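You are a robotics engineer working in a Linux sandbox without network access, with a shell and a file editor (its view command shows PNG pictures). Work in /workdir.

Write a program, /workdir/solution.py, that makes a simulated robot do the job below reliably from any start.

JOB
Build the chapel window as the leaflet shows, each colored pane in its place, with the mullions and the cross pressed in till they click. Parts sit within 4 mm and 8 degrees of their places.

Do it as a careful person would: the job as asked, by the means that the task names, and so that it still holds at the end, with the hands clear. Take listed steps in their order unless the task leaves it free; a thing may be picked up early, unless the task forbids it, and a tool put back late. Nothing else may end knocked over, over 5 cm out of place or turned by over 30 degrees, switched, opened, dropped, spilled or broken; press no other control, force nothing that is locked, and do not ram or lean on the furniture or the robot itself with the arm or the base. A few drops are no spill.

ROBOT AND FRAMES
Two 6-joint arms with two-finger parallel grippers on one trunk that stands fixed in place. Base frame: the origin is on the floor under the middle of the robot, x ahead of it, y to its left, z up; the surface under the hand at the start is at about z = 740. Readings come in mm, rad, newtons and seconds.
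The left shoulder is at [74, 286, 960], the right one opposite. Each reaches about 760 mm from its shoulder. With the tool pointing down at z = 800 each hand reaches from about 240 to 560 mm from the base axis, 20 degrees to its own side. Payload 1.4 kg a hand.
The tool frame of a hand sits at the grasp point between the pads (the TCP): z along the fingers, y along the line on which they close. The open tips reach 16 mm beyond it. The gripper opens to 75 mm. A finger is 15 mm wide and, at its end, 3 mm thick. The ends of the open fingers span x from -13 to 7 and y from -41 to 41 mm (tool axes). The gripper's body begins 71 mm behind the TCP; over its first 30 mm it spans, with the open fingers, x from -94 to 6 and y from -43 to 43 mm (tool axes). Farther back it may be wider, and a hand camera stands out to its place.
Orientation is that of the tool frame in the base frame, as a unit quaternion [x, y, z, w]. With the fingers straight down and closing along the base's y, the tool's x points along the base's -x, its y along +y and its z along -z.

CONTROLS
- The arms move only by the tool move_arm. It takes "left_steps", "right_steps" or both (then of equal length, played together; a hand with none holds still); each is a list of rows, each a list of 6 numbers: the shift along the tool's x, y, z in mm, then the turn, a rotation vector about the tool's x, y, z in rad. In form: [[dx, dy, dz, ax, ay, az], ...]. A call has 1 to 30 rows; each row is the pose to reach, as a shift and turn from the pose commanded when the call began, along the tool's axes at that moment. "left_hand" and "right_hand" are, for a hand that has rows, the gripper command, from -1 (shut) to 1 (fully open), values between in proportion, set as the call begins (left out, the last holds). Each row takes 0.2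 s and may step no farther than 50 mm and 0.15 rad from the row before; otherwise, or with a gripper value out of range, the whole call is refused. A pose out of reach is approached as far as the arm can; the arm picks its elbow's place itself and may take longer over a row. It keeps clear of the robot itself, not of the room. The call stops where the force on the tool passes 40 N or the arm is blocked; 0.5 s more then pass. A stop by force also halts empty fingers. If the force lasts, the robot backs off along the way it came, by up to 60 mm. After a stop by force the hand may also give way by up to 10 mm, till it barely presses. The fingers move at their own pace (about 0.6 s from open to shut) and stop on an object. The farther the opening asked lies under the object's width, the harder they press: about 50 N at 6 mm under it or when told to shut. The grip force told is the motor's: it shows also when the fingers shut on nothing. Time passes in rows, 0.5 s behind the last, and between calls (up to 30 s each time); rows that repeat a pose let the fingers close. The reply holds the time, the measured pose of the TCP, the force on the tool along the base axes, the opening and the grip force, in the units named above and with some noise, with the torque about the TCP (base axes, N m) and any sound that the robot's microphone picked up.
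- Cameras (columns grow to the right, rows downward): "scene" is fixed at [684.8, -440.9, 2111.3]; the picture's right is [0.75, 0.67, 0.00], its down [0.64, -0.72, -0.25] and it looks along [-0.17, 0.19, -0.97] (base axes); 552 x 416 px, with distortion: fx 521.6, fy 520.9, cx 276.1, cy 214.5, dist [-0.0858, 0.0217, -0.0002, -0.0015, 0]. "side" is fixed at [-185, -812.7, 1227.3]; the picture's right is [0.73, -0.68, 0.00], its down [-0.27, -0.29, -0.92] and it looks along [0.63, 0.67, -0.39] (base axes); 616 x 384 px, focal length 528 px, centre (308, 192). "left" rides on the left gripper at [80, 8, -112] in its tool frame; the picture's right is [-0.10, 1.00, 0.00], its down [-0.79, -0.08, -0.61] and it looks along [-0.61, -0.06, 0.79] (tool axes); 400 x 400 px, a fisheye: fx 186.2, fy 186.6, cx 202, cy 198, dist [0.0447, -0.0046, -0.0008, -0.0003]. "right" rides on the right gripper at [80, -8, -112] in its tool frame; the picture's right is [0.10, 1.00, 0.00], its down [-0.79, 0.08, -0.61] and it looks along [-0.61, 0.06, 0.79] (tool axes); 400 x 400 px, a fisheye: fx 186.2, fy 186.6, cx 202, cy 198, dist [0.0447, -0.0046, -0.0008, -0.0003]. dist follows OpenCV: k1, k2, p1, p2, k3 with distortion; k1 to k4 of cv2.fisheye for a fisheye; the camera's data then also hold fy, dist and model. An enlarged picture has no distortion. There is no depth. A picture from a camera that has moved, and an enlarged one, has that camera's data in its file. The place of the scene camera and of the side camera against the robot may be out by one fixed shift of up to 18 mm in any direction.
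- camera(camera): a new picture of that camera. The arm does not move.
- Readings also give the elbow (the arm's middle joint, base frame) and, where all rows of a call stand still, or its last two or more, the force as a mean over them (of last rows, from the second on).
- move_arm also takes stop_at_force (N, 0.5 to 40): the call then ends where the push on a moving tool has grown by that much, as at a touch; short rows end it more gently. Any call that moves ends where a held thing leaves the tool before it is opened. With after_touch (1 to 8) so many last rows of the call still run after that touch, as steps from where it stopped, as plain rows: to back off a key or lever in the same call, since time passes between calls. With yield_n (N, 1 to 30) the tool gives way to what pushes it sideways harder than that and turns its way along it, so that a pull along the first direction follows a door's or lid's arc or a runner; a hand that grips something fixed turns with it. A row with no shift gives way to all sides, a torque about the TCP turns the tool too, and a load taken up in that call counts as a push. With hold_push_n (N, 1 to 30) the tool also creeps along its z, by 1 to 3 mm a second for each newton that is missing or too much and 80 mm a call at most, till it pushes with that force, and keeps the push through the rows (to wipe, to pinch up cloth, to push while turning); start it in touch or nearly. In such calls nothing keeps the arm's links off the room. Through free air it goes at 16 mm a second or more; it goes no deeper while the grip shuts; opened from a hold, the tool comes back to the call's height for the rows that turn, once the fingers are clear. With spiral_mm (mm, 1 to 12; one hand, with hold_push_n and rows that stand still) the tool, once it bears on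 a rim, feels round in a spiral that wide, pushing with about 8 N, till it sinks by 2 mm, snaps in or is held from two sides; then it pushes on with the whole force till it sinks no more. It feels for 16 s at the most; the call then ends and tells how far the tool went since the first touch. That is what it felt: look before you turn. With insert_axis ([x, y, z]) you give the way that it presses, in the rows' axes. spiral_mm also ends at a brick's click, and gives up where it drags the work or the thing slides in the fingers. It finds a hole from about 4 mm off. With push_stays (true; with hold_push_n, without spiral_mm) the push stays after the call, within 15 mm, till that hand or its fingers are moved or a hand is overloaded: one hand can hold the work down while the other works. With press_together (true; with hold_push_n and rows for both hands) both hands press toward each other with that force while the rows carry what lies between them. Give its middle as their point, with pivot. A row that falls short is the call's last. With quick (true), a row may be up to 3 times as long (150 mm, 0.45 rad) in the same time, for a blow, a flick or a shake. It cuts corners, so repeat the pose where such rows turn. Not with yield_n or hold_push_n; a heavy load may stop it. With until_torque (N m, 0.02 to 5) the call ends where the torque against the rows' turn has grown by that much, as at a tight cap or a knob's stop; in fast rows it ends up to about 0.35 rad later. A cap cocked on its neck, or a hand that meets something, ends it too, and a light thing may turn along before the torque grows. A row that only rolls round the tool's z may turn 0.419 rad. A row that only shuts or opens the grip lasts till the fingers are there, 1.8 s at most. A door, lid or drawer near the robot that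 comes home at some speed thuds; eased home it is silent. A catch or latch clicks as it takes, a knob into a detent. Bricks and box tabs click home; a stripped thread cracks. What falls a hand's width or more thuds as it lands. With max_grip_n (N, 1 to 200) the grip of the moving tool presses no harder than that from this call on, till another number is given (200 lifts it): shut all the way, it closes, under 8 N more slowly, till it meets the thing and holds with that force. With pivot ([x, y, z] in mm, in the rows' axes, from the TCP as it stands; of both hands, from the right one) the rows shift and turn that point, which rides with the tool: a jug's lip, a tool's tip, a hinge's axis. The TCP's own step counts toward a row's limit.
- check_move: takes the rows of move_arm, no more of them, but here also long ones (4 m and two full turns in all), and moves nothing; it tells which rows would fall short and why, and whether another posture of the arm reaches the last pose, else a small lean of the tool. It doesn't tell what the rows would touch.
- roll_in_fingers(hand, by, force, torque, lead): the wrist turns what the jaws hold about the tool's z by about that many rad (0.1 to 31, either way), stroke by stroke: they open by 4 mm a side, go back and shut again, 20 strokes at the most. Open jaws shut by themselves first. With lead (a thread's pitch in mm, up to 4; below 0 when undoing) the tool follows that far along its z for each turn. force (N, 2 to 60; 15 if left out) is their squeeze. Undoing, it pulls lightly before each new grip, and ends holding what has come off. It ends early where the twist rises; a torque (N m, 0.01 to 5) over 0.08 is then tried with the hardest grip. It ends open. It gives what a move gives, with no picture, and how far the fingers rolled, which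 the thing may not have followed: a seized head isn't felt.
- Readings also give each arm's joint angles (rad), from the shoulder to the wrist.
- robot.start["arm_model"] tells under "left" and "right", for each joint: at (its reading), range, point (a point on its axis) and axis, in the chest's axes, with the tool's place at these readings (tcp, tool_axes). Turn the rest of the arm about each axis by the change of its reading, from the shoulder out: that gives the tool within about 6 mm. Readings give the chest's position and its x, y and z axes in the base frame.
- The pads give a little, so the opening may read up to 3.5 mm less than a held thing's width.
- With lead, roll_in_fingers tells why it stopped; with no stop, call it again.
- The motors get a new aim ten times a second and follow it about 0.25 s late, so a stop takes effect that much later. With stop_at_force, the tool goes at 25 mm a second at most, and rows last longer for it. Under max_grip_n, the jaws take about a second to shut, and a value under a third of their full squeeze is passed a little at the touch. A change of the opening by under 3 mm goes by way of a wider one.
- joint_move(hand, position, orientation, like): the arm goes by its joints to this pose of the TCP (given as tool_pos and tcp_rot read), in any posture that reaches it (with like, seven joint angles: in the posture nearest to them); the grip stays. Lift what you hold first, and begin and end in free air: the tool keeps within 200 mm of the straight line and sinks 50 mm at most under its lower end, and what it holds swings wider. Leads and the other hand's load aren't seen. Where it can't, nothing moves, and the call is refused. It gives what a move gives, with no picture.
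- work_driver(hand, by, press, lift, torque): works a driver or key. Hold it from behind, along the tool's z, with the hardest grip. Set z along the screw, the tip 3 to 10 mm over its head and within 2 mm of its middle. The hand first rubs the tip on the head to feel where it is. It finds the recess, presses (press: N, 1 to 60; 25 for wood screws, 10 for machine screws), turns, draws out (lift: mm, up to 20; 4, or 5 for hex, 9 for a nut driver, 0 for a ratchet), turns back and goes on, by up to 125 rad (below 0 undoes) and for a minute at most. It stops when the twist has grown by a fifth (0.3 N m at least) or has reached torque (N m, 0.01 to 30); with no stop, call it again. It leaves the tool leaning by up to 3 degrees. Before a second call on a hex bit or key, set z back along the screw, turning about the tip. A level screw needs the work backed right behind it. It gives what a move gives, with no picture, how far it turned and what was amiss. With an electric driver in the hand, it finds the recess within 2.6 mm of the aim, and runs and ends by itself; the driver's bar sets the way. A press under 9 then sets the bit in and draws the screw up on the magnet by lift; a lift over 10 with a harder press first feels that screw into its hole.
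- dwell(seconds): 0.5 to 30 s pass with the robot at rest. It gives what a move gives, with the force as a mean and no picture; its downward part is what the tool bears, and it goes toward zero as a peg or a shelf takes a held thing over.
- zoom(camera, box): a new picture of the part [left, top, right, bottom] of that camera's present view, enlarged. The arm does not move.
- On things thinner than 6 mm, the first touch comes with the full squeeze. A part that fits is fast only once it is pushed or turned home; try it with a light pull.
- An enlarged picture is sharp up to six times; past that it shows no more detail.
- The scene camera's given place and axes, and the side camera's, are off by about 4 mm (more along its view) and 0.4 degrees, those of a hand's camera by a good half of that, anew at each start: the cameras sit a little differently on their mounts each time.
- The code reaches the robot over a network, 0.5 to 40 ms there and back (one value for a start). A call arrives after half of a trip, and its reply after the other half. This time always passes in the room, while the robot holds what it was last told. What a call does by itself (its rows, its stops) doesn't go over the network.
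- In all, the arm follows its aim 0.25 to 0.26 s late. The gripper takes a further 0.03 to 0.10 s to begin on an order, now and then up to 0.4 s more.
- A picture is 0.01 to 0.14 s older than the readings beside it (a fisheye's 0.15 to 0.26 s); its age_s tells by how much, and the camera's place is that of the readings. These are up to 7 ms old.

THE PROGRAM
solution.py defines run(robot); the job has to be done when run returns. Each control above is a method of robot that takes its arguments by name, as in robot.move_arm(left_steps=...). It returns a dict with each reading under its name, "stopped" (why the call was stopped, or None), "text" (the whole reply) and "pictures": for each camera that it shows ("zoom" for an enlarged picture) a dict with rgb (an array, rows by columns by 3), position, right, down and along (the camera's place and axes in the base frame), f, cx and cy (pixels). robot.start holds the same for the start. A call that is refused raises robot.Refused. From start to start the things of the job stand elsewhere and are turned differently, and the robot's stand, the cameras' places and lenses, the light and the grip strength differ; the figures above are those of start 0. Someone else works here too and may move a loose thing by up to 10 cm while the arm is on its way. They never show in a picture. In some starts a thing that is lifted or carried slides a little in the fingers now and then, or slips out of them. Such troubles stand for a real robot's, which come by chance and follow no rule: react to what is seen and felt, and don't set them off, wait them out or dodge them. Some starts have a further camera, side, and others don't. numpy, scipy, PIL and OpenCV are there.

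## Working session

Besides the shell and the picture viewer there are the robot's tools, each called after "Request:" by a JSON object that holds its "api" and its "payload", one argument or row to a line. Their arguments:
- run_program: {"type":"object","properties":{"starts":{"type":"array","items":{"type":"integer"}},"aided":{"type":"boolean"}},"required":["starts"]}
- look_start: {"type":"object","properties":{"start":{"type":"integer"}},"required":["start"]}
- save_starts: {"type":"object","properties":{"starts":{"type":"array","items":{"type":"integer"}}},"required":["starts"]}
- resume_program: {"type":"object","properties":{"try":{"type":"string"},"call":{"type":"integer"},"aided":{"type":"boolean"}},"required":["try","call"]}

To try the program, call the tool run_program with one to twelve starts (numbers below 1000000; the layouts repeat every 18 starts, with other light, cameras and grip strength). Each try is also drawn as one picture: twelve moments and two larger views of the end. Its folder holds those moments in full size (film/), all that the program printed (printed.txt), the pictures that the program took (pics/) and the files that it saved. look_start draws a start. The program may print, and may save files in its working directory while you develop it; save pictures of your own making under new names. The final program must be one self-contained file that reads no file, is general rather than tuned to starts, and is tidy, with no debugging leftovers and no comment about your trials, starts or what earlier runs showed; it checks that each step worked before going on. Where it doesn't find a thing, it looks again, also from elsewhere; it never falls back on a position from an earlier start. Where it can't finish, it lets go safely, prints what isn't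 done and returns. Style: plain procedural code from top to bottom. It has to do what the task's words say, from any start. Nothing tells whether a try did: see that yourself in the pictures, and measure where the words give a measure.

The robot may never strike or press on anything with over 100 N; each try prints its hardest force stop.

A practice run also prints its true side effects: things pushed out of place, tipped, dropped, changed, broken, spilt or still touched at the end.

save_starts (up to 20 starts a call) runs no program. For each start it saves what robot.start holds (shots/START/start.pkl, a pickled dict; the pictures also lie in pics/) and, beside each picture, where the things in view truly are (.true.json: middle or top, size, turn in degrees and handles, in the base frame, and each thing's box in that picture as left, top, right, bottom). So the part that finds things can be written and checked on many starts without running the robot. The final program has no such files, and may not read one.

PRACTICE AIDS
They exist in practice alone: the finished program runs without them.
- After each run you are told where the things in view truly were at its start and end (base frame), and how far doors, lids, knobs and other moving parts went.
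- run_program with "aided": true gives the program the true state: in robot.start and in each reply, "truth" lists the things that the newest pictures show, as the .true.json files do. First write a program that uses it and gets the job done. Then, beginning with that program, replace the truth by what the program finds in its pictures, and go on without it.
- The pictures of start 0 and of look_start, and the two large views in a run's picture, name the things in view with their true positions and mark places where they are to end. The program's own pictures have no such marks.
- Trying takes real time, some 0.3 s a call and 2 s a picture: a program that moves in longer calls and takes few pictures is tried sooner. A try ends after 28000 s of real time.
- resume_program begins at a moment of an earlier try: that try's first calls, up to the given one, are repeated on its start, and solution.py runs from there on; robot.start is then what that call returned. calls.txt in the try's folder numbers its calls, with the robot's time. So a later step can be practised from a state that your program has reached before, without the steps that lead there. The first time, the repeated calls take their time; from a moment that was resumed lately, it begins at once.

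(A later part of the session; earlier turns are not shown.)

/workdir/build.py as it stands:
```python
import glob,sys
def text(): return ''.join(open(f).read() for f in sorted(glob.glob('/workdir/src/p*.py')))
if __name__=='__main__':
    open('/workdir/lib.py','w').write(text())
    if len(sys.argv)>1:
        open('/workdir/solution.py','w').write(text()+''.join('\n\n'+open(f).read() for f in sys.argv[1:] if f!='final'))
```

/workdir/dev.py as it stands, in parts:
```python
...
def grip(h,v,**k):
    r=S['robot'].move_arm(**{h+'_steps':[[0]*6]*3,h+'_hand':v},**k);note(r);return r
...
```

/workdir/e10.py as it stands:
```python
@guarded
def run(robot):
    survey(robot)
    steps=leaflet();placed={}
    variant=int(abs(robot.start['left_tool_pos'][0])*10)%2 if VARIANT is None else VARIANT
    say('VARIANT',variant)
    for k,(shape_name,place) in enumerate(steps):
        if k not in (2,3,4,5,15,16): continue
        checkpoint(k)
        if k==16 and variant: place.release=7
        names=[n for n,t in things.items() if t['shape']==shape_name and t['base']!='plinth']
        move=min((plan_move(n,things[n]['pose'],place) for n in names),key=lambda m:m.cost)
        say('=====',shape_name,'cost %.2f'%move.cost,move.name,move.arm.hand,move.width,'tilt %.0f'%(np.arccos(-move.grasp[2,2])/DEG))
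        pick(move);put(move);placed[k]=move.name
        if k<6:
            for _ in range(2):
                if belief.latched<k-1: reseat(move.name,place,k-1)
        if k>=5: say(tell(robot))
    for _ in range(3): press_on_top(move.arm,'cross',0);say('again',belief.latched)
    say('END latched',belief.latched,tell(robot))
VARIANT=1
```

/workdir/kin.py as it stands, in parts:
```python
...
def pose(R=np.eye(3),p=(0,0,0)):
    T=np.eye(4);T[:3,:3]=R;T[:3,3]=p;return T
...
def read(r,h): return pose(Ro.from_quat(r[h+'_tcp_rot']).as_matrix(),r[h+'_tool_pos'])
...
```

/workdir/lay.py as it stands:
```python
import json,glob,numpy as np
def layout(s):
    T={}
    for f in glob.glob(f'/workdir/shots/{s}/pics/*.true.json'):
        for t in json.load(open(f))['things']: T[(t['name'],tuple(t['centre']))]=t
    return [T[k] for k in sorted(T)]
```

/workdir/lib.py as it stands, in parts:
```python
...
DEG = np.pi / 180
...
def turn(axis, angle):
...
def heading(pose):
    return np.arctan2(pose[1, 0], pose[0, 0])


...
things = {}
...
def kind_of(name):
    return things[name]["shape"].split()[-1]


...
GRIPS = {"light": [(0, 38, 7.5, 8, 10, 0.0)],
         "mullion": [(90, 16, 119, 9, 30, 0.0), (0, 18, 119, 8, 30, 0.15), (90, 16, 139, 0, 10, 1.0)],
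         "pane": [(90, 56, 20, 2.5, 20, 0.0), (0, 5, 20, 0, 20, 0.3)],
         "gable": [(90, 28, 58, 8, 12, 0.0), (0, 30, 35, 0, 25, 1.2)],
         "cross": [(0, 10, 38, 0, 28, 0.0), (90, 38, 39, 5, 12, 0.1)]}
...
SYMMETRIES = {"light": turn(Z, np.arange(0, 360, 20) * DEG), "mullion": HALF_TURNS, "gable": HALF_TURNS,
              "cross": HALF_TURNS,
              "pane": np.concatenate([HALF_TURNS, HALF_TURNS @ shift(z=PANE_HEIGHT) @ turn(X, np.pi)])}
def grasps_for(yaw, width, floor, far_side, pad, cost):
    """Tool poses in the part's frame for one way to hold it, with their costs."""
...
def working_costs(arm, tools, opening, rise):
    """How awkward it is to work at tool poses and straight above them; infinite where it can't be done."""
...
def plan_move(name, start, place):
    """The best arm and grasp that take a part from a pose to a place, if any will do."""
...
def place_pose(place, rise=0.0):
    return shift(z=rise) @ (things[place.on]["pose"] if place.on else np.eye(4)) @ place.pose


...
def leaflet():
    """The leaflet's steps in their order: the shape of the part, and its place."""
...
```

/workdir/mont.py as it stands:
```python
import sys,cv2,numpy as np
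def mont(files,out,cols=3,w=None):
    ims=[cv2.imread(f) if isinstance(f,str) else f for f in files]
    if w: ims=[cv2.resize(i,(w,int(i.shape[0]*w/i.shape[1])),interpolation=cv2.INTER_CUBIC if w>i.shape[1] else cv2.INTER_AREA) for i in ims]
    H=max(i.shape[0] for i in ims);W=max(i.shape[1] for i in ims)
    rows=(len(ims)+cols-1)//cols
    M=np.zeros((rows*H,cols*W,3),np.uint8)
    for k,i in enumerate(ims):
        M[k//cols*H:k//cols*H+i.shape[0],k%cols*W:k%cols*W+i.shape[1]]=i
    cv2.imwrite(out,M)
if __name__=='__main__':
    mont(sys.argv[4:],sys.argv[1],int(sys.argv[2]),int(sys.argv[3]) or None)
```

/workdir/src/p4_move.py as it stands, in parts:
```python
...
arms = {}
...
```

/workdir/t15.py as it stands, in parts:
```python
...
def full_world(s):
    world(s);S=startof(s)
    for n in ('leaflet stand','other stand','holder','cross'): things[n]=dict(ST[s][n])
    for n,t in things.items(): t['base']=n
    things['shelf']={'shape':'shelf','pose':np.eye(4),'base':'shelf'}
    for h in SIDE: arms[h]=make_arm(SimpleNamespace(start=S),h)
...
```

```bash
cd /workdir && cat t15.py off.py | head -120
```

```text
exec(open('off.py').read())
ST=pickle.load(open('stands.pkl','rb'))
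def full_world(s):
    world(s);S=startof(s)
    for n in ('leaflet stand','other stand','holder','cross'): things[n]=dict(ST[s][n])
    for n,t in things.items(): t['base']=n
    things['shelf']={'shape':'shelf','pose':np.eye(4),'base':'shelf'}
    for h in SIDE: arms[h]=make_arm(SimpleNamespace(start=S),h)
if __name__=='__main__':
  for s in map(int,sys.argv[1:]):
    full_world(s);out=[]
    for shape_name,place in leaflet():
        names=[n for n,t in things.items() if t['shape']==shape_name and (t['base']!='plinth')]
        t=time.time();move=min((plan_move(n,things[n]['pose'],place) for n in names),key=lambda m:m.cost)
        n=move.name if np.isfinite(move.cost) else names[0]
        out.append('%s%d/%d(%.1f)'%(move.arm.hand[0],move.width,np.arccos(-move.grasp[2,2])/DEG,move.cost) if np.isfinite(move.cost) else '--')
        things[n].update(base='plinth',pose=place_pose(place))
    print(s,' '.join(out),flush=True)
import os;os.environ["OPENBLAS_NUM_THREADS"]="1"
# offline helpers: exec after lib
import pickle,glob,time,sys
import build
exec(build.text())
import kin
from mont import mont
from lay import layout
np.set_printoptions(precision=3,suppress=True,linewidth=200)
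def load(run): return pickle.load(open(glob.glob(f'/workdir/runs/{run}/log.pkl')[0],'rb'))
def startof(s): return pickle.load(open(f'/workdir/shots/{s}/start.pkl','rb'))
def tp(t): return shift(*t['centre'][:2],t['foot_top_z'][0])@turn(Z,t['yaw']*DEG)
def world(s):
    things.clear();L=layout(s);g=lambda n:[t for t in L if n in t['name']]
    things['plinth']={'shape':'plinth','pose':tp(g('plinth')[0])}
    things['gable']={'shape':'gable','pose':tp(g('gable')[0])}
    for i,t in enumerate(g('light')): things[f'light{i}']={'shape':'light','pose':tp(t)}
    for i,t in enumerate(g('pane')): things[f'pane{i}']={'shape':t['name'],'pose':tp(t)}
    things['pane rack']={'shape':'pane rack','pose':tp(g('white')[0])@shift(z=-6)}
    m=sorted(g('mull'),key=lambda t:-t['centre'][1]);a,b=np.array(m[0]['centre']),np.array(m[2]['centre'])
    R=on_table(*(a+(b-a)*.75)[:2],np.arctan2(*(b-a)[1::-1]))
    things['mullion rack']={'shape':'mullion rack','pose':R}
    for i,(x,y) in enumerate(RACK_SOCKETS): things[f'mullion{i}']={'shape':'mullion','pose':R@shift(x,y,6)}
    for c,p in startof(s)['pictures'].items(): learn_cast(make_view(c,p))
def hand(p):
    for k in [k for k in things if k.startswith(('finger','palm'))]: del things[k]
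    if p['cam'] in SIDE:
        T=kin.read(p['r'],p['cam']);o=p['r'][p['cam']+'_opening']/2
        things['finger+']={'shape':'finger+','pose':T@shift(y=o)};things['finger-']={'shape':'finger-','pose':T@shift(y=-o)};things['palm']={'shape':'palm','pose':T}
def overlay(view,names,k=2,box=None):
    im=cv2.resize(view['rgb'].astype(np.uint8)[:,:,::-1],None,fx=k,fy=k,interpolation=cv2.INTER_CUBIC)
    e=visible_edges(view,names,900)
    if len(e['at']):
        u=project(view,e['at']);o,c=edge_offsets(view,e,u,2)
        for p,oo,cc,cr,sc in zip(u,o,c,e['crease'],e['scale']):
            good=cc>.3 and abs(oo)<.4+2*np.hypot(.3,.15*sc)
            cv2.circle(im,tuple(int(round(((x+.5)*k-.5)*8)) for x in p),7,((255,255,0) if good else (255,0,255)) if cr else ((0,255,0) if good else (0,0,255)),-1,cv2.LINE_AA,3)
    if box is not None: im=im[int(max(0,box[1])*k):int(box[3]*k),int(max(0,box[0])*k):int(box[2]*k)]
    return im
def dims(kind,make,par,groups,iters=4,free=None,verbose=True,extra=True):
    """groups: list of (state dict of things, names, views, spread). refines par (dict) and the poses."""
    keys=[k for k in par if free is None or k in free];bias=np.zeros(3)
    for it in range(iters):
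        SHAPES[kind]=make(**par);base=SHAPES[kind]['edges']['at'];SHAPES[kind]['edges']['index']=np.arange(len(base))
        for s in SHAPES.values():
            if s is not SHAPES[kind]: s['edges']['index']=-np.ones(len(s['edges']['at']),int)
        dP=[]
        for k in keys:
            E0=SHAPES[kind]['edges'];E1=make(**{**par,k:par[k]+2e-3})['edges']
            key=lambda E:np.c_[E['at'],(E['first']+E['second'])*.3]
            from scipy.spatial import cKDTree
            dd,ii=cKDTree(key(E1)).query(key(E0));dP.append((E1['at'][ii]-base)/2e-3*(dd<.02)[:,None])
        dP=np.stack(dP,-1);n=len(keys)+3;H=np.eye(n)*0.3;g=np.zeros(n);F=[];R=[]
        if not extra: H[-3:,-3:]+=np.eye(3)*1e9
        for st,names,views,spread in groups:
            things.clear();things.update(st);casts.update(views[0].get('casts',{}))
            c=things[names[0]]['pose'][:3,3]
            D,f,_=fit(names,views,c,spread,False);move_things(names,D);F.append(f)
            A=[];b=[]
            for v in views:
              for nm in names:
                e=visible_edges(v,[nm])
                if len(e['at'])<3: continue
                u,J=pixel_slopes(v,e['at'],c);o,cl=edge_offsets(v,e,u,4 if it<iters-2 else 2)
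                Jn=np.einsum('ni,nia->na',e['normal'],J)
                Jp=np.einsum('na,ab,nbk->nk',Jn[:,:3],things[nm]['pose'][:3,:3],dP[e['index']])*(e['index']>=0)[:,None]
                con=(sample(v['rgb'],(u+2*e['normal'])[None])-sample(v['rgb'],(u-2*e['normal'])[None]))[0].mean(-1)
                Jx=np.c_[e['normal'],np.tanh(con/40)]
                noise=np.hypot(.3,.1*e['scale']);r=o-Jx@bias
                w=np.sqrt(cl*np.where(e['crease'],.3,1)*min(1,60/len(u))/noise**2/(1+(r/((4 if it<iters-2 else 2)*noise))**2)**2)
                A.append(np.c_[Jp,Jx,Jn@spread]*w[:,None]);b.append(r*w);R+=list(r[cl>.5])
            if not A: continue
            A=np.vstack(A);b=np.concatenate(b);M=A.T@A;y=A.T@b
            K=M[:n,n:]@np.linalg.inv(M[n:,n:]+np.eye(spread.shape[1]))
            H+=M[:n,:n]-K@M[n:,:n];g+=y[:n]-K@y[n:]
        d=np.linalg.solve(H,g);sd=np.sqrt(np.diag(np.linalg.inv(H)))
        for k,x in zip(keys,d): par[k]+=x
        bias+=d[-3:]
        if verbose: print('found %.2f mad %.2f'%(np.mean(F),np.median(np.abs(R))),' '.join('%s=%.2f(%.2f)'%(k,par[k],s) for k,s in zip(keys,sd)),'bias',bias)
    SHAPES[kind]=make(**par)
    for s in SHAPES.values(): s['edges'].pop('index',None)
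    return par
def state(): return {k:dict(v) for k,v in things.items()}
def cast_from(P):
    for cam in {p['cam'] for p in P}:
        C=[]
        for p in [p for p in P if p['cam']==cam and (p.get('model'))][:5]:
            learn_cast(make_view(cam,p));C.append(casts[cam])
        C=[c for c in C if c.any()]
        if C: casts[cam]=np.median(C,0)
WIDE=np.diag([8,8,8,.05,.05,.05])
def aligned(run,s,names,select=lambda p:True):
    """groups of pictures with the world moved onto them"""
    P=load(run)['pics'];world(s);cast_from(P);W=state();G=[]
    for i,p in enumerate(P):
        if p['cam'] not in SIDE: continue
        v=make_view(p['cam'],p);v['casts']=dict(casts);v['p']=p;v['i']=i
        if not p.get('model'):
            if G and G[-1][2][0]['i']+len(G[-1][2])==i: G[-1][2].append(v)
            continue
        if not select(p): continue
        things.clear();things.update({k:dict(t) for k,t in W.items()});hand(p);T=kin.read(p['r'],p['cam'])
```

```bash
cd /workdir && cat > t22.py <<'EOF'
exec(open('t15.py').read().split("if __name__")[0])
def options(name,pose,arm,grip,opening):
    keep=things[name]['pose'];things[name]['pose']=pose
    grasps,costs=grasps_for(*grip);c=working_costs(arm,pose@SYMMETRIES[kind_of(name)][:,None]@grasps,opening,55).min(0)
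    things[name]['pose']=keep;return np.isfinite(c)
def rng(m,grip):
    g,_=grasps_for(*grip);t=np.round(np.arctan2(g[:,:3,2]@(turn(Z,grip[0]*DEG)[:3,0]),-g[:,2,2])/DEG)
    return '%4d..%-3d'%(t[m].min(),t[m].max()) if m.any() else '    --   '
for s in map(int,sys.argv[1:]):
    full_world(s);steps=leaflet()
    P=things['plinth']['pose'];print('=== layout',s,'plinth',P[:2,3].round(),round(heading(P)/DEG),'rack',things['pane rack']['pose'][:2,3].round(),round(heading(things['pane rack']['pose'])/DEG),'mrack',things['mullion rack']['pose'][:2,3].round(),round(heading(things['mullion rack']['pose'])/DEG))
    for i in range(4):
        n='mullion%d'%i
        if s==10: print(n,things[n]['pose'][:2,3].round(),' | '.join(' '.join(rng(options(n,things[n]['pose'],a,g,g[1]+14),g) for g in GRIPS['mullion']) for a in arms.values()))
    for i in range(4):
        n='mullion%d'%i;pl=steps[2+i][1]
        if s==10: print('socket',i,place_pose(pl)[:2,3].round(),' | '.join(' '.join(rng(options(n,place_pose(pl),a,g,g[1]+10),g) for g in GRIPS['mullion']) for a in arms.values()))
        things[n].update(base='plinth',pose=place_pose(pl))
    for i in range(9):
        n='pane%d'%i
        print('%-12s'%things[n]['shape'],things[n]['pose'][:2,3].round(),' | '.join(' '.join(rng(options(n,things[n]['pose'],a,g,min(75,g[1]+14)),g) for g in GRIPS['pane']) for a in arms.values()))
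    for k in (6,7,8):
        pl=steps[k][1];print('bay',k-6,'      ',place_pose(pl)[:2,3].round(),' | '.join(' '.join(rng(options('pane0',place_pose(pl,pl.release),a,g,g[1]+10),g) for g in GRIPS['pane']) for a in arms.values()))
EOF
python3 t22.py 3 6 8 9 10 12 14
```

```text
=== layout 3 plinth [521. 147.] -91 rack [ 490. -187.] -80 mrack [610. 428.] -94
blue pane    [ 435. -273.]     --        --    |  -16..56   -48..40 
blue pane    [ 477. -113.]   40..56      --    |    0..56   -32..32 
green pane   [ 503. -261.]     --        --    |    0..56   -40..40 
green pane   [ 559. -175.]     --        --    |   16..32   -16..24 
purple pane  [ 421. -199.]     --      40..48  |  -16..56   -32..48 
purple pane  [ 572. -249.]     --        --    |   16..32   -16..24 
red pane     [ 408. -125.]  -56..56    24..48  |  -16..56   -40..32 
white pane   [ 490. -187.]     --      48..48  |    0..56   -32..48 
yellow pane  [ 546. -101.]     --        --    |   16..32   -32..32 
bay 0        [494. 211.] -128..88   -40..-40 |  -96..104     --   
bay 1        [493. 147.] -128..88   -48..64  | -120..88    64..72 
bay 2        [492.  83.] -128..88   -48..56  | -128..96   -96..96 
=== layout 6 plinth [548. 161.] -91 rack [ 520. -212.] -88 mrack [592. 419.] -98
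blue pane    [ 452. -289.]     --        --    |  -16..56   -48..48 
blue pane    [ 517. -137.]   48..56    56..56  |    8..56   -32..32 
green pane   [ 522. -287.]     --        --    |    0..56   -48..48 
green pane   [ 590. -210.]     --        --    |   16..32      --   
purple pane  [ 450. -214.]     --      48..48  |   -8..56   -32..48 
purple pane  [ 592. -285.]     --        --    |   16..32      --   
red pane     [ 447. -139.]   40..56    32..56  |   -8..56   -32..32 
white pane   [ 520. -212.]     --        --    |    0..56   -32..48 
yellow pane  [ 587. -135.]     --        --    |   24..32      --   
bay 0        [521. 225.] -128..88      --    |  -88..96      --   
bay 1        [520. 161.] -128..88   -48..-40 | -112..88    72..72 
bay 2        [519.  97.] -128..88   -48..56  | -128..96   -96..96 
=== layout 8 plinth [437. 101.] 75 rack [ 436. -202.] -86 mrack [463. 399.] -92
blue pane    [ 371. -282.]     --        --    |  -24..56   -48..40 
blue pane    [ 431. -127.]   32..56      --    |   -8..56   -32..32 
green pane   [ 440. -277.]     --        --    |  -16..56   -48..48 
green pane   [ 505. -198.]     --        --    |    0..32   -32..48 
purple pane  [ 366. -207.]   56..56    32..48  |  -24..56   -32..48 
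purple pane  [ 510. -273.]     --        --    |    0..32   -48..48 
red pane     [ 361. -132.]  -40..56    16..48  |  -24..56   -40..32 
white pane   [ 436. -202.]     --      48..48  |  -16..56   -32..48 
yellow pane  [ 500. -123.]     --      40..48  |    0..32   -32..32 
bay 0        [447.  32.] -128..88   -48..56  | -128..128  -96..88 
bay 1        [464.  94.] -128..88   -48..-40 | -120..128   40..72 
bay 2        [481. 156.] -128..88      --    |     --      56..56 
=== layout 9 plinth [463.   4.] 96 rack [ 292. -297.] -92 mrack [455. 288.] -87
blue pane    [ 219. -369.]     --        --    |  -24..-8      --   
blue pane    [ 295. -222.]     --      32..32  |  -24..8    -32..32 
green pane   [ 289. -372.]     --        --    |  -24..8    -48..32 
green pane   [ 362. -300.]     --        --    |  -24..32   -32..48 
purple pane  [ 222. -294.]     --        --    |  -24..-8      --   
purple pane  [ 359. -375.]     --        --    |  -24..32   -48..32 
red pane     [ 226. -219.]     --        --    |  -24..-8   -32..-24
white pane   [ 292. -297.]     --      48..48  |  -24..8    -32..40 
yellow pane  [ 365. -225.]     --      40..56  |  -24..32   -40..32 
bay 0        [498. -57.] -128..96    48..56  | -128..88   -64..64 
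bay 1        [491.   7.] -128..96    40..72  | -128..96   -48..72 
bay 2        [484.  71.] -128..88   -48..72  | -128..96    56..56 
=== layout 10 plinth [501. 122.] -24 rack [ 511. -182.] -86 mrack [539. 384.] -84
mullion0 [531. 468.]   16..88   -24..-24   24..88  |     --        --        --   
mullion1 [537. 412.]   16..80      --      16..88  |     --        --        --   
mullion2 [542. 356.]   16..80      --      16..88  |     --        --        --   
mullion3 [547. 300.]   16..72      --      16..80  |     --        --        --   
socket 0 [402. 135.]  -48..48     0..80   -48..40  |   32..64      --      32..72 
socket 1 [460. 109.]  -32..32     8..64      --    |   32..88      --      40..96 
socket 2 [519.  83.]     --      24..32      --    |   40..96      --      48..96 
socket 3 [577.  57.]     --      32..32      --    |   48..80      --      56..96 
blue pane    [ 447. -262.]     --        --    |  -16..56   -48..48 
blue pane    [ 506. -108.]   40..56    40..48  |    8..56   -32..32 
green pane   [ 517. -257.]     --        --    |    0..56   -48..56 
green pane   [ 581. -177.]     --        --    |   16..32      --   
purple pane  [ 442. -188.]   56..56    40..48  |  -16..56   -32..48 
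purple pane  [ 587. -252.]     --        --    |   16..32      --   
red pane     [ 436. -113.]   32..56    24..56  |   -8..56   -32..32 
white pane   [ 511. -182.]     --        --    |    0..56   -32..48 
yellow pane  [ 576. -102.]     --        --    |   24..32      --   
bay 0        [431. 122.]     --     -96..88  | -128..96      --   
bay 1        [490.  96.]     --      16..72  | -128..96      --   
bay 2        [548.  70.]     --      32..56  | -128..96      --   
=== layout 12 plinth [497.  96.] -93 rack [ 431. -252.] -77 mrack [564. 368.] -89
blue pane    [ 380. -340.]     --        --    |  -24..56   -48..32 
blue pane    [ 414. -179.]     --      32..40  |  -16..56   -32..40 
green pane   [ 448. -325.]     --        --    |  -16..56   -40..32 
green pane   [ 499. -236.]     --        --    |    0..32   -32..48 
purple pane  [ 363. -267.]     --      40..48  |  -24..56   -32..48 
purple pane  [ 516. -309.]     --        --    |    0..32   -32..32 
red pane     [ 346. -194.]     --      24..56  |  -24..56   -40..32 
white pane   [ 431. -252.]     --      48..48  |  -16..56   -32..48 
yellow pane  [ 483. -163.]     --        --    |    0..32   -32..32 
bay 0        [472. 161.] -128..88   -64..64  | -112..96    56..56 
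bay 1        [469.  97.] -128..88   -48..64  | -128..96    48..72 
bay 2        [466.  34.] -128..88   -48..56  | -128..88   -96..96 
=== layout 14 plinth [463. -16.] 99 rack [ 454. -357.] -77 mrack [489. 264.] -88
blue pane    [ 403. -446.]     --        --    |  -24..56   -32..32 
blue pane    [ 437. -284.]     --        --    |  -16..56   -40..48 
green pane   [ 471. -430.]     --        --    |   -8..56   -32..32 
green pane   [ 522. -341.]     --        --    |    0..32   -32..48 
purple pane  [ 386. -373.]     --        --    |  -24..56   -32..48 
purple pane  [ 539. -414.]     --        --    |    8..32   -32..32 
red pane     [ 369. -299.]     --      48..56  |  -24..56   -40..56 
white pane   [ 454. -357.]     --        --    |  -16..56   -32..48 
yellow pane  [ 505. -268.]     --        --    |    0..32   -32..32 
bay 0        [501. -75.] -128..96    48..56  | -128..88   -64..64 
bay 1        [491. -12.] -128..96    40..72  | -128..88   -48..64 
bay 2        [481.  52.] -128..88   -96..80  | -128..96   -48..56 
```

```bash
cd /workdir && cat > t23.py <<'EOF'
exec(open('t22.py').read().split("for s in map")[0])
for s in (6,10):
    full_world(s)
    print(s,{n:t['pose'][:2,3].round().tolist() for n,t in things.items() if 'pane' not in n})
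    for l in ('light0','light1'):
        for rem in ([],[0],[1],[2],[3],[0,1],[1,2],[2,3],[0,1,2,3]):
            keep={k:things.pop('mullion%d'%k) for k in rem}
            m=plan_move(l,things[l]['pose'],leaflet()[0][1]);m2=plan_move(l,things[l]['pose'],leaflet()[1][1])
            print(l,rem,' | '.join(rng(options(l,things[l]['pose'],a,GRIPS['light'][0],52),GRIPS['light'][0]) for a in arms.values()),round(m.cost,2),round(m2.cost,2))
            for k,v in keep.items(): things['mullion%d'%k]=v
            if not rem and np.isfinite(m.cost): break
EOF
python3 t23.py; python3 -c "
from mont import mont
import cv2
mont([cv2.resize(cv2.imread('shots/%d/pics/000_scene.png'%s),None,fx=1.15,fy=1.15) for s in (6,10,3,8)],'v/a.png',2)"
```

```text
6 {'plinth': [548.0, 161.0], 'gable': [413.0, 153.0], 'light0': [388.0, 329.0], 'light1': [678.0, 419.0], 'mullion rack': [592.0, 419.0], 'mullion0': [603.0, 502.0], 'mullion1': [595.0, 446.0], 'mullion2': [588.0, 391.0], 'mullion3': [581.0, 336.0], 'leaflet stand': [739.0, -152.0], 'other stand': [860.0, 363.0], 'holder': [497.0, 420.0], 'cross': [497.0, 420.0], 'shelf': [0.0, 0.0]}
light0 []  -48..48  |     --    0.03 0.17
light1 []     --    |     --    inf inf
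light1 [0]     --    |     --    inf inf
light1 [1]     --    |     --    inf inf
light1 [2]     --    |     --    inf inf
light1 [3]     --    |     --    inf inf
light1 [0, 1]     --    |     --    inf inf
light1 [1, 2]   40..40  |     --    0.61 0.61
light1 [2, 3]     --    |     --    inf inf
light1 [0, 1, 2, 3]   40..40  |     --    0.61 0.61
10 {'plinth': [501.0, 122.0], 'gable': [308.0, 21.0], 'light0': [391.0, 382.0], 'light1': [658.0, 465.0], 'mullion rack': [539.0, 384.0], 'mullion0': [531.0, 468.0], 'mullion1': [537.0, 412.0], 'mullion2': [542.0, 356.0], 'mullion3': [547.0, 300.0], 'leaflet stand': [796.0, -168.0], 'other stand': [813.0, 305.0], 'holder': [458.0, 294.0], 'cross': [458.0, 294.0], 'shelf': [0.0, 0.0]}
light0 []  -48..48  |     --    0.03 0.03
light1 []     --    |     --    inf inf
light1 [0]   40..48  |     --    0.61 0.61
light1 [1]     --    |     --    inf inf
light1 [2]   40..40  |     --    1.65 1.65
light1 [3]     --    |     --    inf inf
light1 [0, 1]   40..48  |     --    0.43 0.43
light1 [1, 2]   40..40  |     --    0.55 0.55
light1 [2, 3]   40..40  |     --    1.65 1.65
light1 [0, 1, 2, 3]   40..48  |     --    0.43 0.43
```

View /workdir/v/a.png

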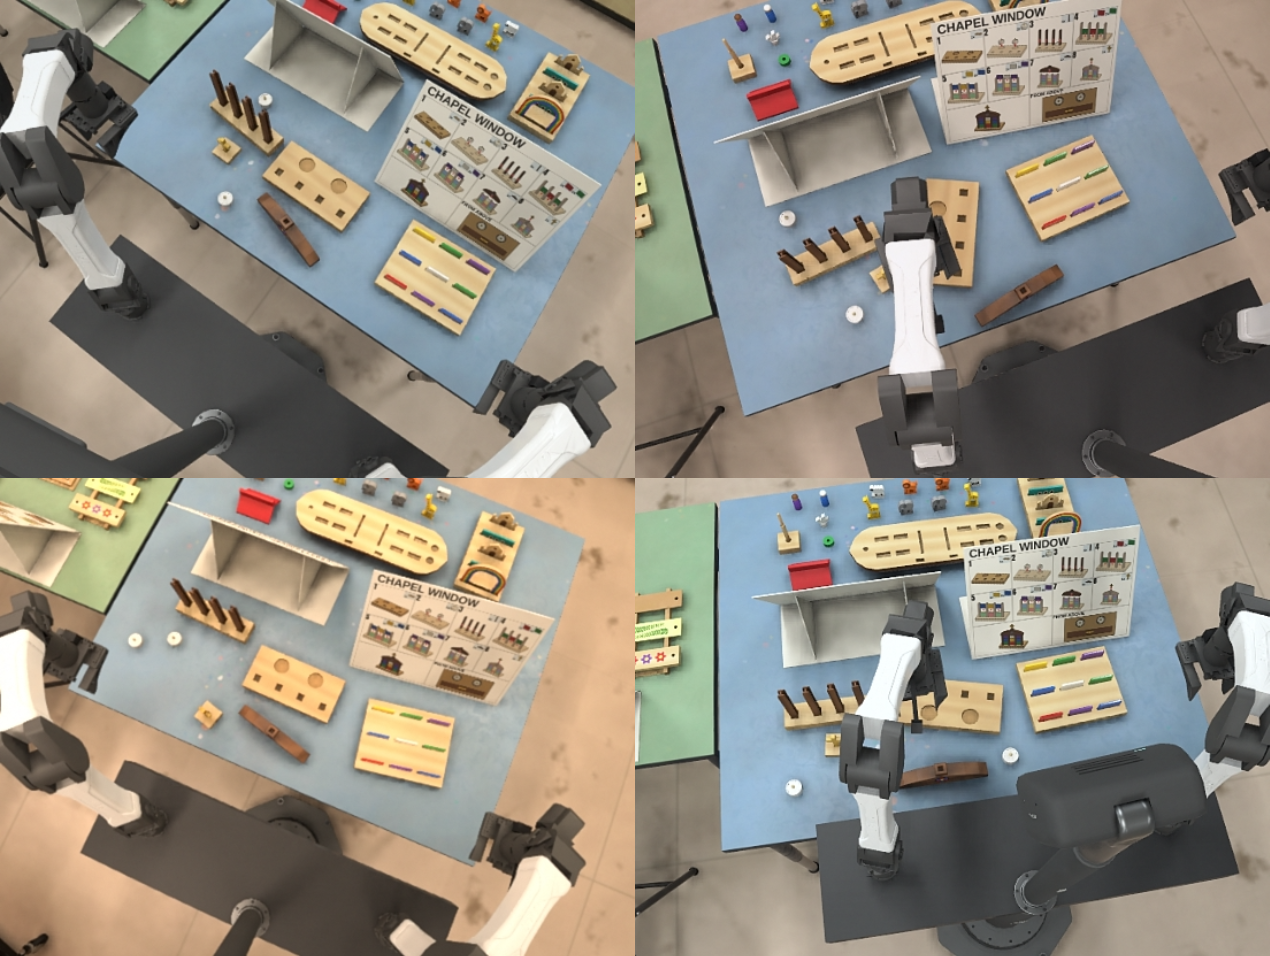

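```bash
cd /workdir && cat > st.py <<'EOF'
import re,glob,sys,collections,numpy as np
D=collections.defaultdict(list)
for f in sum([glob.glob('runs/%s*/dev.txt'%a) for a in sys.argv[1:]],[]):
    for l in open(f):
        m=re.search(r'fit#(\d+) (.*?) (\d) found ([\d.]+)',l)
        if m: D[re.sub(r' \d','',m[2]),m[3]].append((float(m[4]),f.split('/')[1]+':'+m[1]))
for k,v in sorted(D.items()):
    v.sort();print(k,len(v),np.percentile([x[0] for x in v],[0,2,10,50,90]).round(2),' '.join('%s=%.2f'%(x[1],x[0]) for x in v[:3]))
EOF
python3 st.py 027 022_start0 022_start11 022_start13; grep -n -B12 -A3 "no free way" runs/022_start1/dev.txt | cut -c1-170 | head -40
```

```text
('cross', '1') 17 [0.8  0.82 0.86 0.9  0.94] 027_start4:68=0.80 022_start11:204=0.85 022_start11:203=0.87
('cross', '2') 30 [0.85 0.86 0.9  0.94 0.98] 027_start4:72=0.85 027_start4:71=0.86 027_start16:85=0.88
('gable', '1') 27 [0.26 0.57 0.86 0.93 0.96] 022_start0:273=0.26 027_start16:72=0.85 022_start11:188=0.86
('gable', '2') 50 [0.66 0.67 0.71 0.88 0.92] 027_start16:92=0.66 027_start16:88=0.67 027_start4:77=0.70
('holder', '1') 19 [0.44 0.45 0.52 0.8  0.96] 027_start16:15=0.44 022_start11:15=0.47 022_start13:15=0.53
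('leaflet stand', '1') 28 [0.12 0.2  0.29 0.52 0.84] 027_start16:6=0.12 027_start13:6=0.26 022_start13:6=0.28
('left finger+', '1') 7 [0.91 0.91 0.91 0.93 0.95] 022_start0:1=0.91 027_start0:1=0.91 022_start13:1=0.93
('light', '1') 31 [0.6  0.61 0.62 0.83 0.98] 022_start11:33=0.60 022_start11:32=0.61 022_start0:19=0.62
('light', '2') 34 [0.8  0.81 0.87 0.93 1.  ] 022_start11:26=0.80 022_start11:27=0.82 022_start11:23=0.83
('mullion', '1') 84 [0.69 0.75 0.86 0.94 0.98] 022_start0:233=0.69 022_start0:173=0.75 022_start0:252=0.75
('mullion', '2') 147 [0.81 0.84 0.9  0.94 0.98] 022_start0:103=0.81 022_start0:250=0.81 027_start0:23=0.83
('mullion rack', '1') 35 [0.89 0.9  0.91 0.97 0.99] 027_start0:12=0.89 022_start11:72=0.90 022_start0:12=0.91
('other stand', '1') 14 [0.13 0.14 0.18 0.61 0.98] 022_start11:8=0.13 027_start4:8=0.17 022_start0:8=0.19
('pane', '1') 41 [0.74 0.8  0.88 0.95 1.  ] 022_start0:146=0.74 022_start0:147=0.81 022_start0:199=0.86
('pane', '2') 70 [0.   0.83 0.87 0.95 1.  ] 022_start0:119=0.00 022_start0:240=0.83 022_start0:242=0.83
('pane rack', '1') 25 [0.65 0.73 0.83 0.93 0.98] 027_start4:11=0.65 022_start11:82=0.81 022_start11:11=0.83
('plinth', '1') 127 [0.24 0.49 0.72 0.9  0.97] 022_start0:274=0.24 022_start11:10=0.48 022_start13:9=0.48
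('plinth', '2') 150 [0.6  0.7  0.79 0.94 0.99] 022_start0:203=0.60 022_start0:206=0.64 027_start16:87=0.66
('right finger+', '1') 7 [0.82 0.82 0.83 0.94 0.94] 027_start16:2=0.82 027_start4:2=0.83 022_start0:2=0.94
247-[263 782s]   fit#103 pane 9 2 found 0.00 move [0. 0. 0.] [0. 0. 0.]
248-[263 782s] placed pane 9 [ 0.  0.  0.  0.  0. -0.] latched 4
249-[263 782s] checkpoint 8 call 263
250-[263 782s] ===== green pane cost 1.25
251-[263 782s] pane 2 right 5 tilt 48
252-[265 789s]   fit#104 pane rack 1 found 0.82 move [-4.7 -0.9  0.1] [-0.1  0.8  0.3]
253-[265 789s]   fit#105 pane 2 1 found 0.75 move [-0.2 -0.1 -0. ] [-0.3  0.3  0.7]
254-[266 791s]     settle (2.5, 0.03) (1.6 -0.6 1.4|0.5)
255-[268 795s]     settle (1.0, 0.02) (-0.2 0.2 -0.8|0.3)
256-[269 797s] closed 3.9 [ 0.3  -0.14  0.89  0.   -0.01  0.  ]
257-[271 803s]   fit#106 pane 2 1 found 0.95 move [-1.7  0.3  0.6] [0.3 0.3 2.6]
258-[271 803s]   fit#107 pane 2 1 found 0.95 move [-1.7  0.3  0.7] [0.4 0.3 2.6]
259:[271 804s] TROUBLE there is no free way for the right arm
260-[281 833s] checkpoint 9 call 281
261-[281 833s] ===== blue pane cost 0.47
262-[281 833s] pane 6 right 56 tilt 48
```

```bash
cd /workdir && wc -l src/*.py hooks.py e10.py e3.py build.py && cat src/p1_arm.py src/p2_shapes.py
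```

```text
  136 src/p1_arm.py
  129 src/p2_shapes.py
  321 src/p3_vision.py
  149 src/p4_move.py
  163 src/p5_plan.py
  202 src/p6_look.py
  171 src/p7_job.py
   66 hooks.py
   21 e10.py
   39 e3.py
    6 build.py
 1403 total
"""Build the chapel window: tea lights, mullions, three rows of panes, gable, cross.

Every part is found in the pictures by fitting a model of its edges. The camera on the hand then
guides the hand to the part and the part to its place. Lengths are in mm, angles in rad, and
poses are 4 x 4 matrices in the base frame.
"""
import itertools
from types import SimpleNamespace

import cv2
import numpy as np
from scipy.optimize import linear_sum_assignment
from scipy.spatial import ConvexHull
from scipy.spatial.transform import Rotation

X, Y, Z = 0, 1, 2
DEG = np.pi / 180
TABLE = 740.0


# ---------------------------------------------------------------- poses

def shift(x=0.0, y=0.0, z=0.0):
    x, y, z = np.broadcast_arrays(x, y, z)
    pose = np.tile(np.eye(4), x.shape + (1, 1))
    pose[..., :3, 3] = np.stack([x, y, z], -1)
    return pose


def turn(axis, angle):
    i, j = (axis + 1) % 3, (axis + 2) % 3
    pose = np.tile(np.eye(4), np.shape(angle) + (1, 1))
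    pose[..., i, i] = pose[..., j, j] = np.cos(angle)
    pose[..., j, i] = np.sin(angle)
    pose[..., i, j] = -np.sin(angle)
    return pose


def inverse(pose):
    return np.linalg.inv(pose)


def apply(pose, points):
    return np.asarray(points, float) @ pose[..., :3, :3].swapaxes(-1, -2) + pose[..., None, :3, 3]


def from_step(step):
    """The pose for a shift and a rotation vector."""
    pose = shift(*step[:3])
    pose[:3, :3] = Rotation.from_rotvec(step[3:]).as_matrix()
    return pose


def step_between(first, second):
    """Shift and rotation vector from one pose to another, along the axes of the first."""
    pose = inverse(first) @ second
    return np.concatenate([pose[..., :3, 3], Rotation.from_matrix(pose[..., :3, :3]).as_rotvec()], -1)


def length(vectors):
    return np.linalg.norm(vectors, axis=-1)


def unit(vectors):
    return vectors / (length(vectors)[..., None] + 1e-12)


def heading(pose):
    return np.arctan2(pose[1, 0], pose[0, 0])


def on_table(x, y, yaw):
    return shift(x, y, TABLE) @ turn(Z, yaw)


# ---------------------------------------------------------------- the arms' geometry

SIDE = {"left": 1.0, "right": -1.0}
OTHER = {"left": "right", "right": "left"}
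LOWEST = np.array([-2.583, -1.536, 0.035, -1.536, 0.035, -2.059])
HIGHEST = np.array([3.019, 2.059, 3.054, 1.536, 3.107, 2.059])
DOWN = turn(Y, np.pi)
WRIST = np.array([-44.0, 0.0, -166.3])


def links(hand, joints):
    """The frames of the six joints and of the tool."""
    s, q = SIDE[hand], np.moveaxis(joints, -1, 0)
    steps = [shift(60, 300 * s, 960) @ turn(Z, -s * q[0]),
             shift(x=20) @ turn(Y, q[1]),
             shift(z=264) @ turn(Y, q[2] - np.pi / 2),
             shift(245, 0, 60) @ turn(Y, q[3] - np.pi / 2),
             shift(z=-74) @ turn(X, s * (q[4] - np.pi / 2)),
             turn(Z, s * q[5]),
             DOWN @ shift(*-WRIST)]
    return list(itertools.accumulate(steps, np.matmul))


def tool_at(hand, joints):
    return links(hand, joints)[-1]


def jacobian(hand, joints, point):
    """How a point that rides on the tool shifts and turns with each joint."""
    s, frames = SIDE[hand], links(hand, joints)
    axes = np.array([f[:3, k] for f, k in zip(frames, (Z, Y, Y, Y, X, Z))])
    axes *= np.array([-s, 1, 1, 1, s, s])[:, None]
    origins = np.array([f[:3, 3] for f in frames[:6]])
    return np.vstack([np.cross(axes, point - origins).T, axes.T])


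def joints_for(hand, pose):
    """The joint angles for a tool pose, NaN where it is out of reach."""
    s = SIDE[hand]
    wrist = apply(pose, [WRIST])[..., 0, :] - [60, 300 * s, 960]
    swing = np.arctan2(wrist[..., 1], wrist[..., 0])
    local = turn(Z, -swing) @ pose
    pitch = np.arctan2(-local[..., 2, 2], local[..., 0, 2])
    out = length(wrist[..., :2]) - 20 - 74 * np.cos(pitch)
    up = wrist[..., 2] + 74 * np.sin(pitch)
    forearm = np.hypot(245, 60)
    cosine = (out ** 2 + up ** 2 - 264 ** 2 - forearm ** 2) / (2 * 264 * forearm)
    bend = np.arccos(np.where(abs(cosine) <= 1, cosine, np.nan))
    shoulder = np.arctan2(out, up) - np.arctan2(forearm * np.sin(bend), 264 + forearm * cosine)
    elbow = bend + np.arctan2(60, 245)
    rest = turn(Y, np.pi / 2 - pitch) @ local @ DOWN
    return np.stack([-s * swing, shoulder, elbow, pitch - shoulder - elbow + np.pi / 2,
                     np.pi / 2 + s * np.arctan2(-rest[..., 1, 2], rest[..., 2, 2]),
                     s * np.arctan2(-rest[..., 0, 1], rest[..., 0, 0])], -1)


def leeway(joints):
    """The least angle left to a joint's end, a stretched elbow or a folded wrist."""
    room = np.minimum(joints - LOWEST, HIGHEST - joints).min(-1)
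    room = np.minimum(room, 0.5 * (joints[..., 2] - 0.5))
    return np.nan_to_num(np.minimum(room, 1.25 - abs(joints[..., 4] - np.pi / 2)), nan=-1.0)


# ---------------------------------------------------------------- shapes

OUTLINE, RIM, LIP = 0, 1, 2


def solid(points, paint, faint=False):
    """A convex solid with its planes and edges. A faint one hides things but is not looked for."""
    points = np.array(points, float)
    planes = ConvexHull(points).equations
    planes = planes[~np.triu(length(planes[:, None] - planes) < 1e-3, 1).any(0)]
    lies_on = abs(points @ planes[:, :3].T + planes[:, 3]) < 0.01
    edges = []
    for a, b in itertools.combinations(range(len(planes)), 2):
        ends = points[lies_on[:, a] & lies_on[:, b]]
        if len(ends) > 1 and not faint:
            order = np.argsort(ends @ np.cross(planes[a, :3], planes[b, :3]))
            edges.append((ends[order[0]], ends[order[-1]], planes[a, :3], planes[b, :3], OUTLINE, paint))
    return {"points": points, "planes": planes, "edges": edges, "paint": paint}


def rectangle(wide, deep, z, x=0.0, y=0.0):
    return np.array([[x + a * wide / 2, y + b * deep / 2, z] for a, b in ((1, 1), (-1, 1), (-1, -1), (1, -1))])


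def circle(radius, z, x=0.0, y=0.0, corners=24):
    angles = np.arange(corners) * 2 * np.pi / corners
    return np.stack([x + radius * np.cos(angles), y + radius * np.sin(angles), 0 * angles + z], -1)


def block(wide, deep, bottom, top, paint, x=0.0, y=0.0, faint=False):
    return solid([*rectangle(wide, deep, bottom, x, y), *rectangle(wide, deep, top, x, y)], paint, faint)


def slab(wide, deep, height, paint, chamfer=1.0):
    """A block with its upper and lower edges broken."""
    rings = [(chamfer, 0), (0, chamfer), (0, height - chamfer), (chamfer, height)]
    return solid([p for inset, z in rings for p in rectangle(wide - 2 * inset, deep - 2 * inset, z)], paint)


def hole(outer, inner, paint):
    """The edges of a hole: its lip on the surface, and its rim below the chamfer."""
    up, edges = np.array([0, 0, 1.0]), []
    for a, b, c, d in zip(outer, np.roll(outer, -1, 0), inner, np.roll(inner, -1, 0)):
        chamfer, wall = unit(np.cross(b - a, c - a)), unit(np.cross(up, b - a))
        edges += [(a, b, up, chamfer, LIP, paint), (c, d, chamfer, wall, RIM, paint)]
    return edges


def shape(solids, holes=(), spacing=1.5):
    """Solids and holes, with points spread along all of their edges."""
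    rows = []
    for a, b, first, second, kind, paint in [e for s in solids for e in s["edges"]] + sum(holes, []):
        count = max(1, int(length(b - a) / spacing))
        for part in (np.arange(count) + 0.5) / count:
            rows.append((a + (b - a) * part, unit(b - a), first, second, kind, paint,
                         min(part, 1 - part) * length(b - a) if length(b - a) > 6 else 3.0))
    keys = ("at", "along", "first", "second", "kind", "paint", "from_end")
    return {"solids": solids, "points": np.vstack([s["points"] for s in solids]),
            "edges": {key: np.array([row[k] for row in rows]) for k, key in enumerate(keys)}}


PLINTH_TOP = 24.0
SOCKETS = [(x, -28.0) for x in (-96, -32, 32, 96)]
RECESSES = [(-50.0, 30.0), (50.0, 30.0)]
RACK_SOCKETS = [(x, 0.0) for x in (-84, -28, 28, 84)]
PANE_SLOTS = [(x, y) for y in (-70, 0, 70) for x in (-75, 0, 75)]
PANE_ROWS = [("green", "red", "green"), ("blue", "yellow", "blue"), ("purple", "white", "purple")]
PANE_PAINTS = ("green", "red", "blue", "yellow", "purple", "white")
RACK_FLOOR = 6.0
MULLION_LENGTH = 149.0
PANE_HEIGHT = 40.0
GABLE_TOP = 70.0


def socket(wide, deep, z, x, y, paint, chamfer=1.1):
    return hole(rectangle(wide + 2 * chamfer, deep + 2 * chamfer, z, x, y),
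                rectangle(wide, deep, z - chamfer, x, y), paint)


def mullion_shape():
    solids = []
    for side in (1, -1):
        rings = [(13.0, 3.1, 7.5, 0.0), (16.0, 3.1, 9.0, 1.5), (16.0, 3.1, 9.0, 143.0), (13.0, 4.9, 7.5, 149.0)]
        solids.append(solid([p for wide, inner, outer, z in rings
                             for p in rectangle(wide, outer - inner, z, y=side * (inner + outer) / 2)], "brown"))
    return shape(solids + [block(6, 12, 1, 145, "brown", faint=True)])


def gable_shape():
    arch = [(110, 0), (110, 18), (90, 31), (62, 43), (33, 51.5), (0, 58.5)]
    body = solid([(a * x, b * 15, z) for x, z in arch for a in (1, -1) for b in (1, -1) if x or a > 0], "brown")
    return shape([body, block(28, 28, 50, GABLE_TOP, "brown")], [socket(10.7, 10.7, GABLE_TOP, 0, 0, "brown", 1.4)])


def finger_shape(side):
    """A finger whose pad lies in the plane y = 0."""
    rings = [[(x, side * y, z) for x in (6, inner) for y in (0, thick)]
             for z, inner, thick in ((15.6, -7.4, 1.9), (-12, -27, 6.6), (-50, -53, 22.3), (-71, -70, 24))]
    return shape([solid(rings[k] + rings[k + 1], "black", faint=k == 2) for k in range(3)])


SHAPES = {
    "plinth": shape([slab(250, 125, PLINTH_TOP, "wood")],
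                    [socket(16.7, 18.7, PLINTH_TOP, x, y, "wood") for x, y in SOCKETS]
                    + [hole(circle(21.5, PLINTH_TOP, x, y), circle(20.45, PLINTH_TOP - 1.2, x, y), "wood")
                       for x, y in RECESSES]),
    "mullion rack": shape([slab(220, 60, 26, "wood")], [socket(19.2, 21.2, 26, x, y, "wood") for x, y in RACK_SOCKETS]),
    "pane rack": shape([slab(235, 190, 22, "wood")]),
    "holder": shape([slab(56, 56, 16, "wood")]),
    "light": shape([solid([*circle(18.5, 0), *circle(19, 0.5), *circle(19, 16), *circle(18, 17)], "white"),
                    block(8, 8, 17, 36, "flame", faint=True)]),
    "mullion": mullion_shape(),
    "gable": gable_shape(),
    "cross": shape([block(10, 10, 0, 66, "gold"), block(38, 9.9, 41, 51, "gold")], spacing=1.0),
    "stand": shape([block(421, 192, 0, 3, "white"),
                    solid([*rectangle(421, 3, 0, y=-94.5), *rectangle(421, 3, 270, y=54)], "white"),
                    solid([*rectangle(260, 180, 0), *rectangle(260, 2, 225, y=32)], "white", faint=True)], spacing=5),
    "shelf": shape([block(245, 860, 780, 850, "black", x=45, faint=True),
                    block(70, 70, 850, 1700, "black", x=-45, faint=True),
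                    block(140, 140, 0, 780, "black", faint=True),
                    *(block(110, 110, 850, 1000, "black", x=60, y=y, faint=True) for y in (-300, 300))]),
    "finger+": finger_shape(1),
    "finger-": finger_shape(-1),
    "palm": shape([block(100, 110, -170, -68, "black", x=-44, faint=True)]),
    **{paint + " pane": shape([block(56, 5, 0, PANE_HEIGHT, paint)]) for paint in (*PANE_PAINTS, "tinted")},
}
WEIGHTS = {"gable": 1.5, "mullion": 0.2, "light": 0.15}
```

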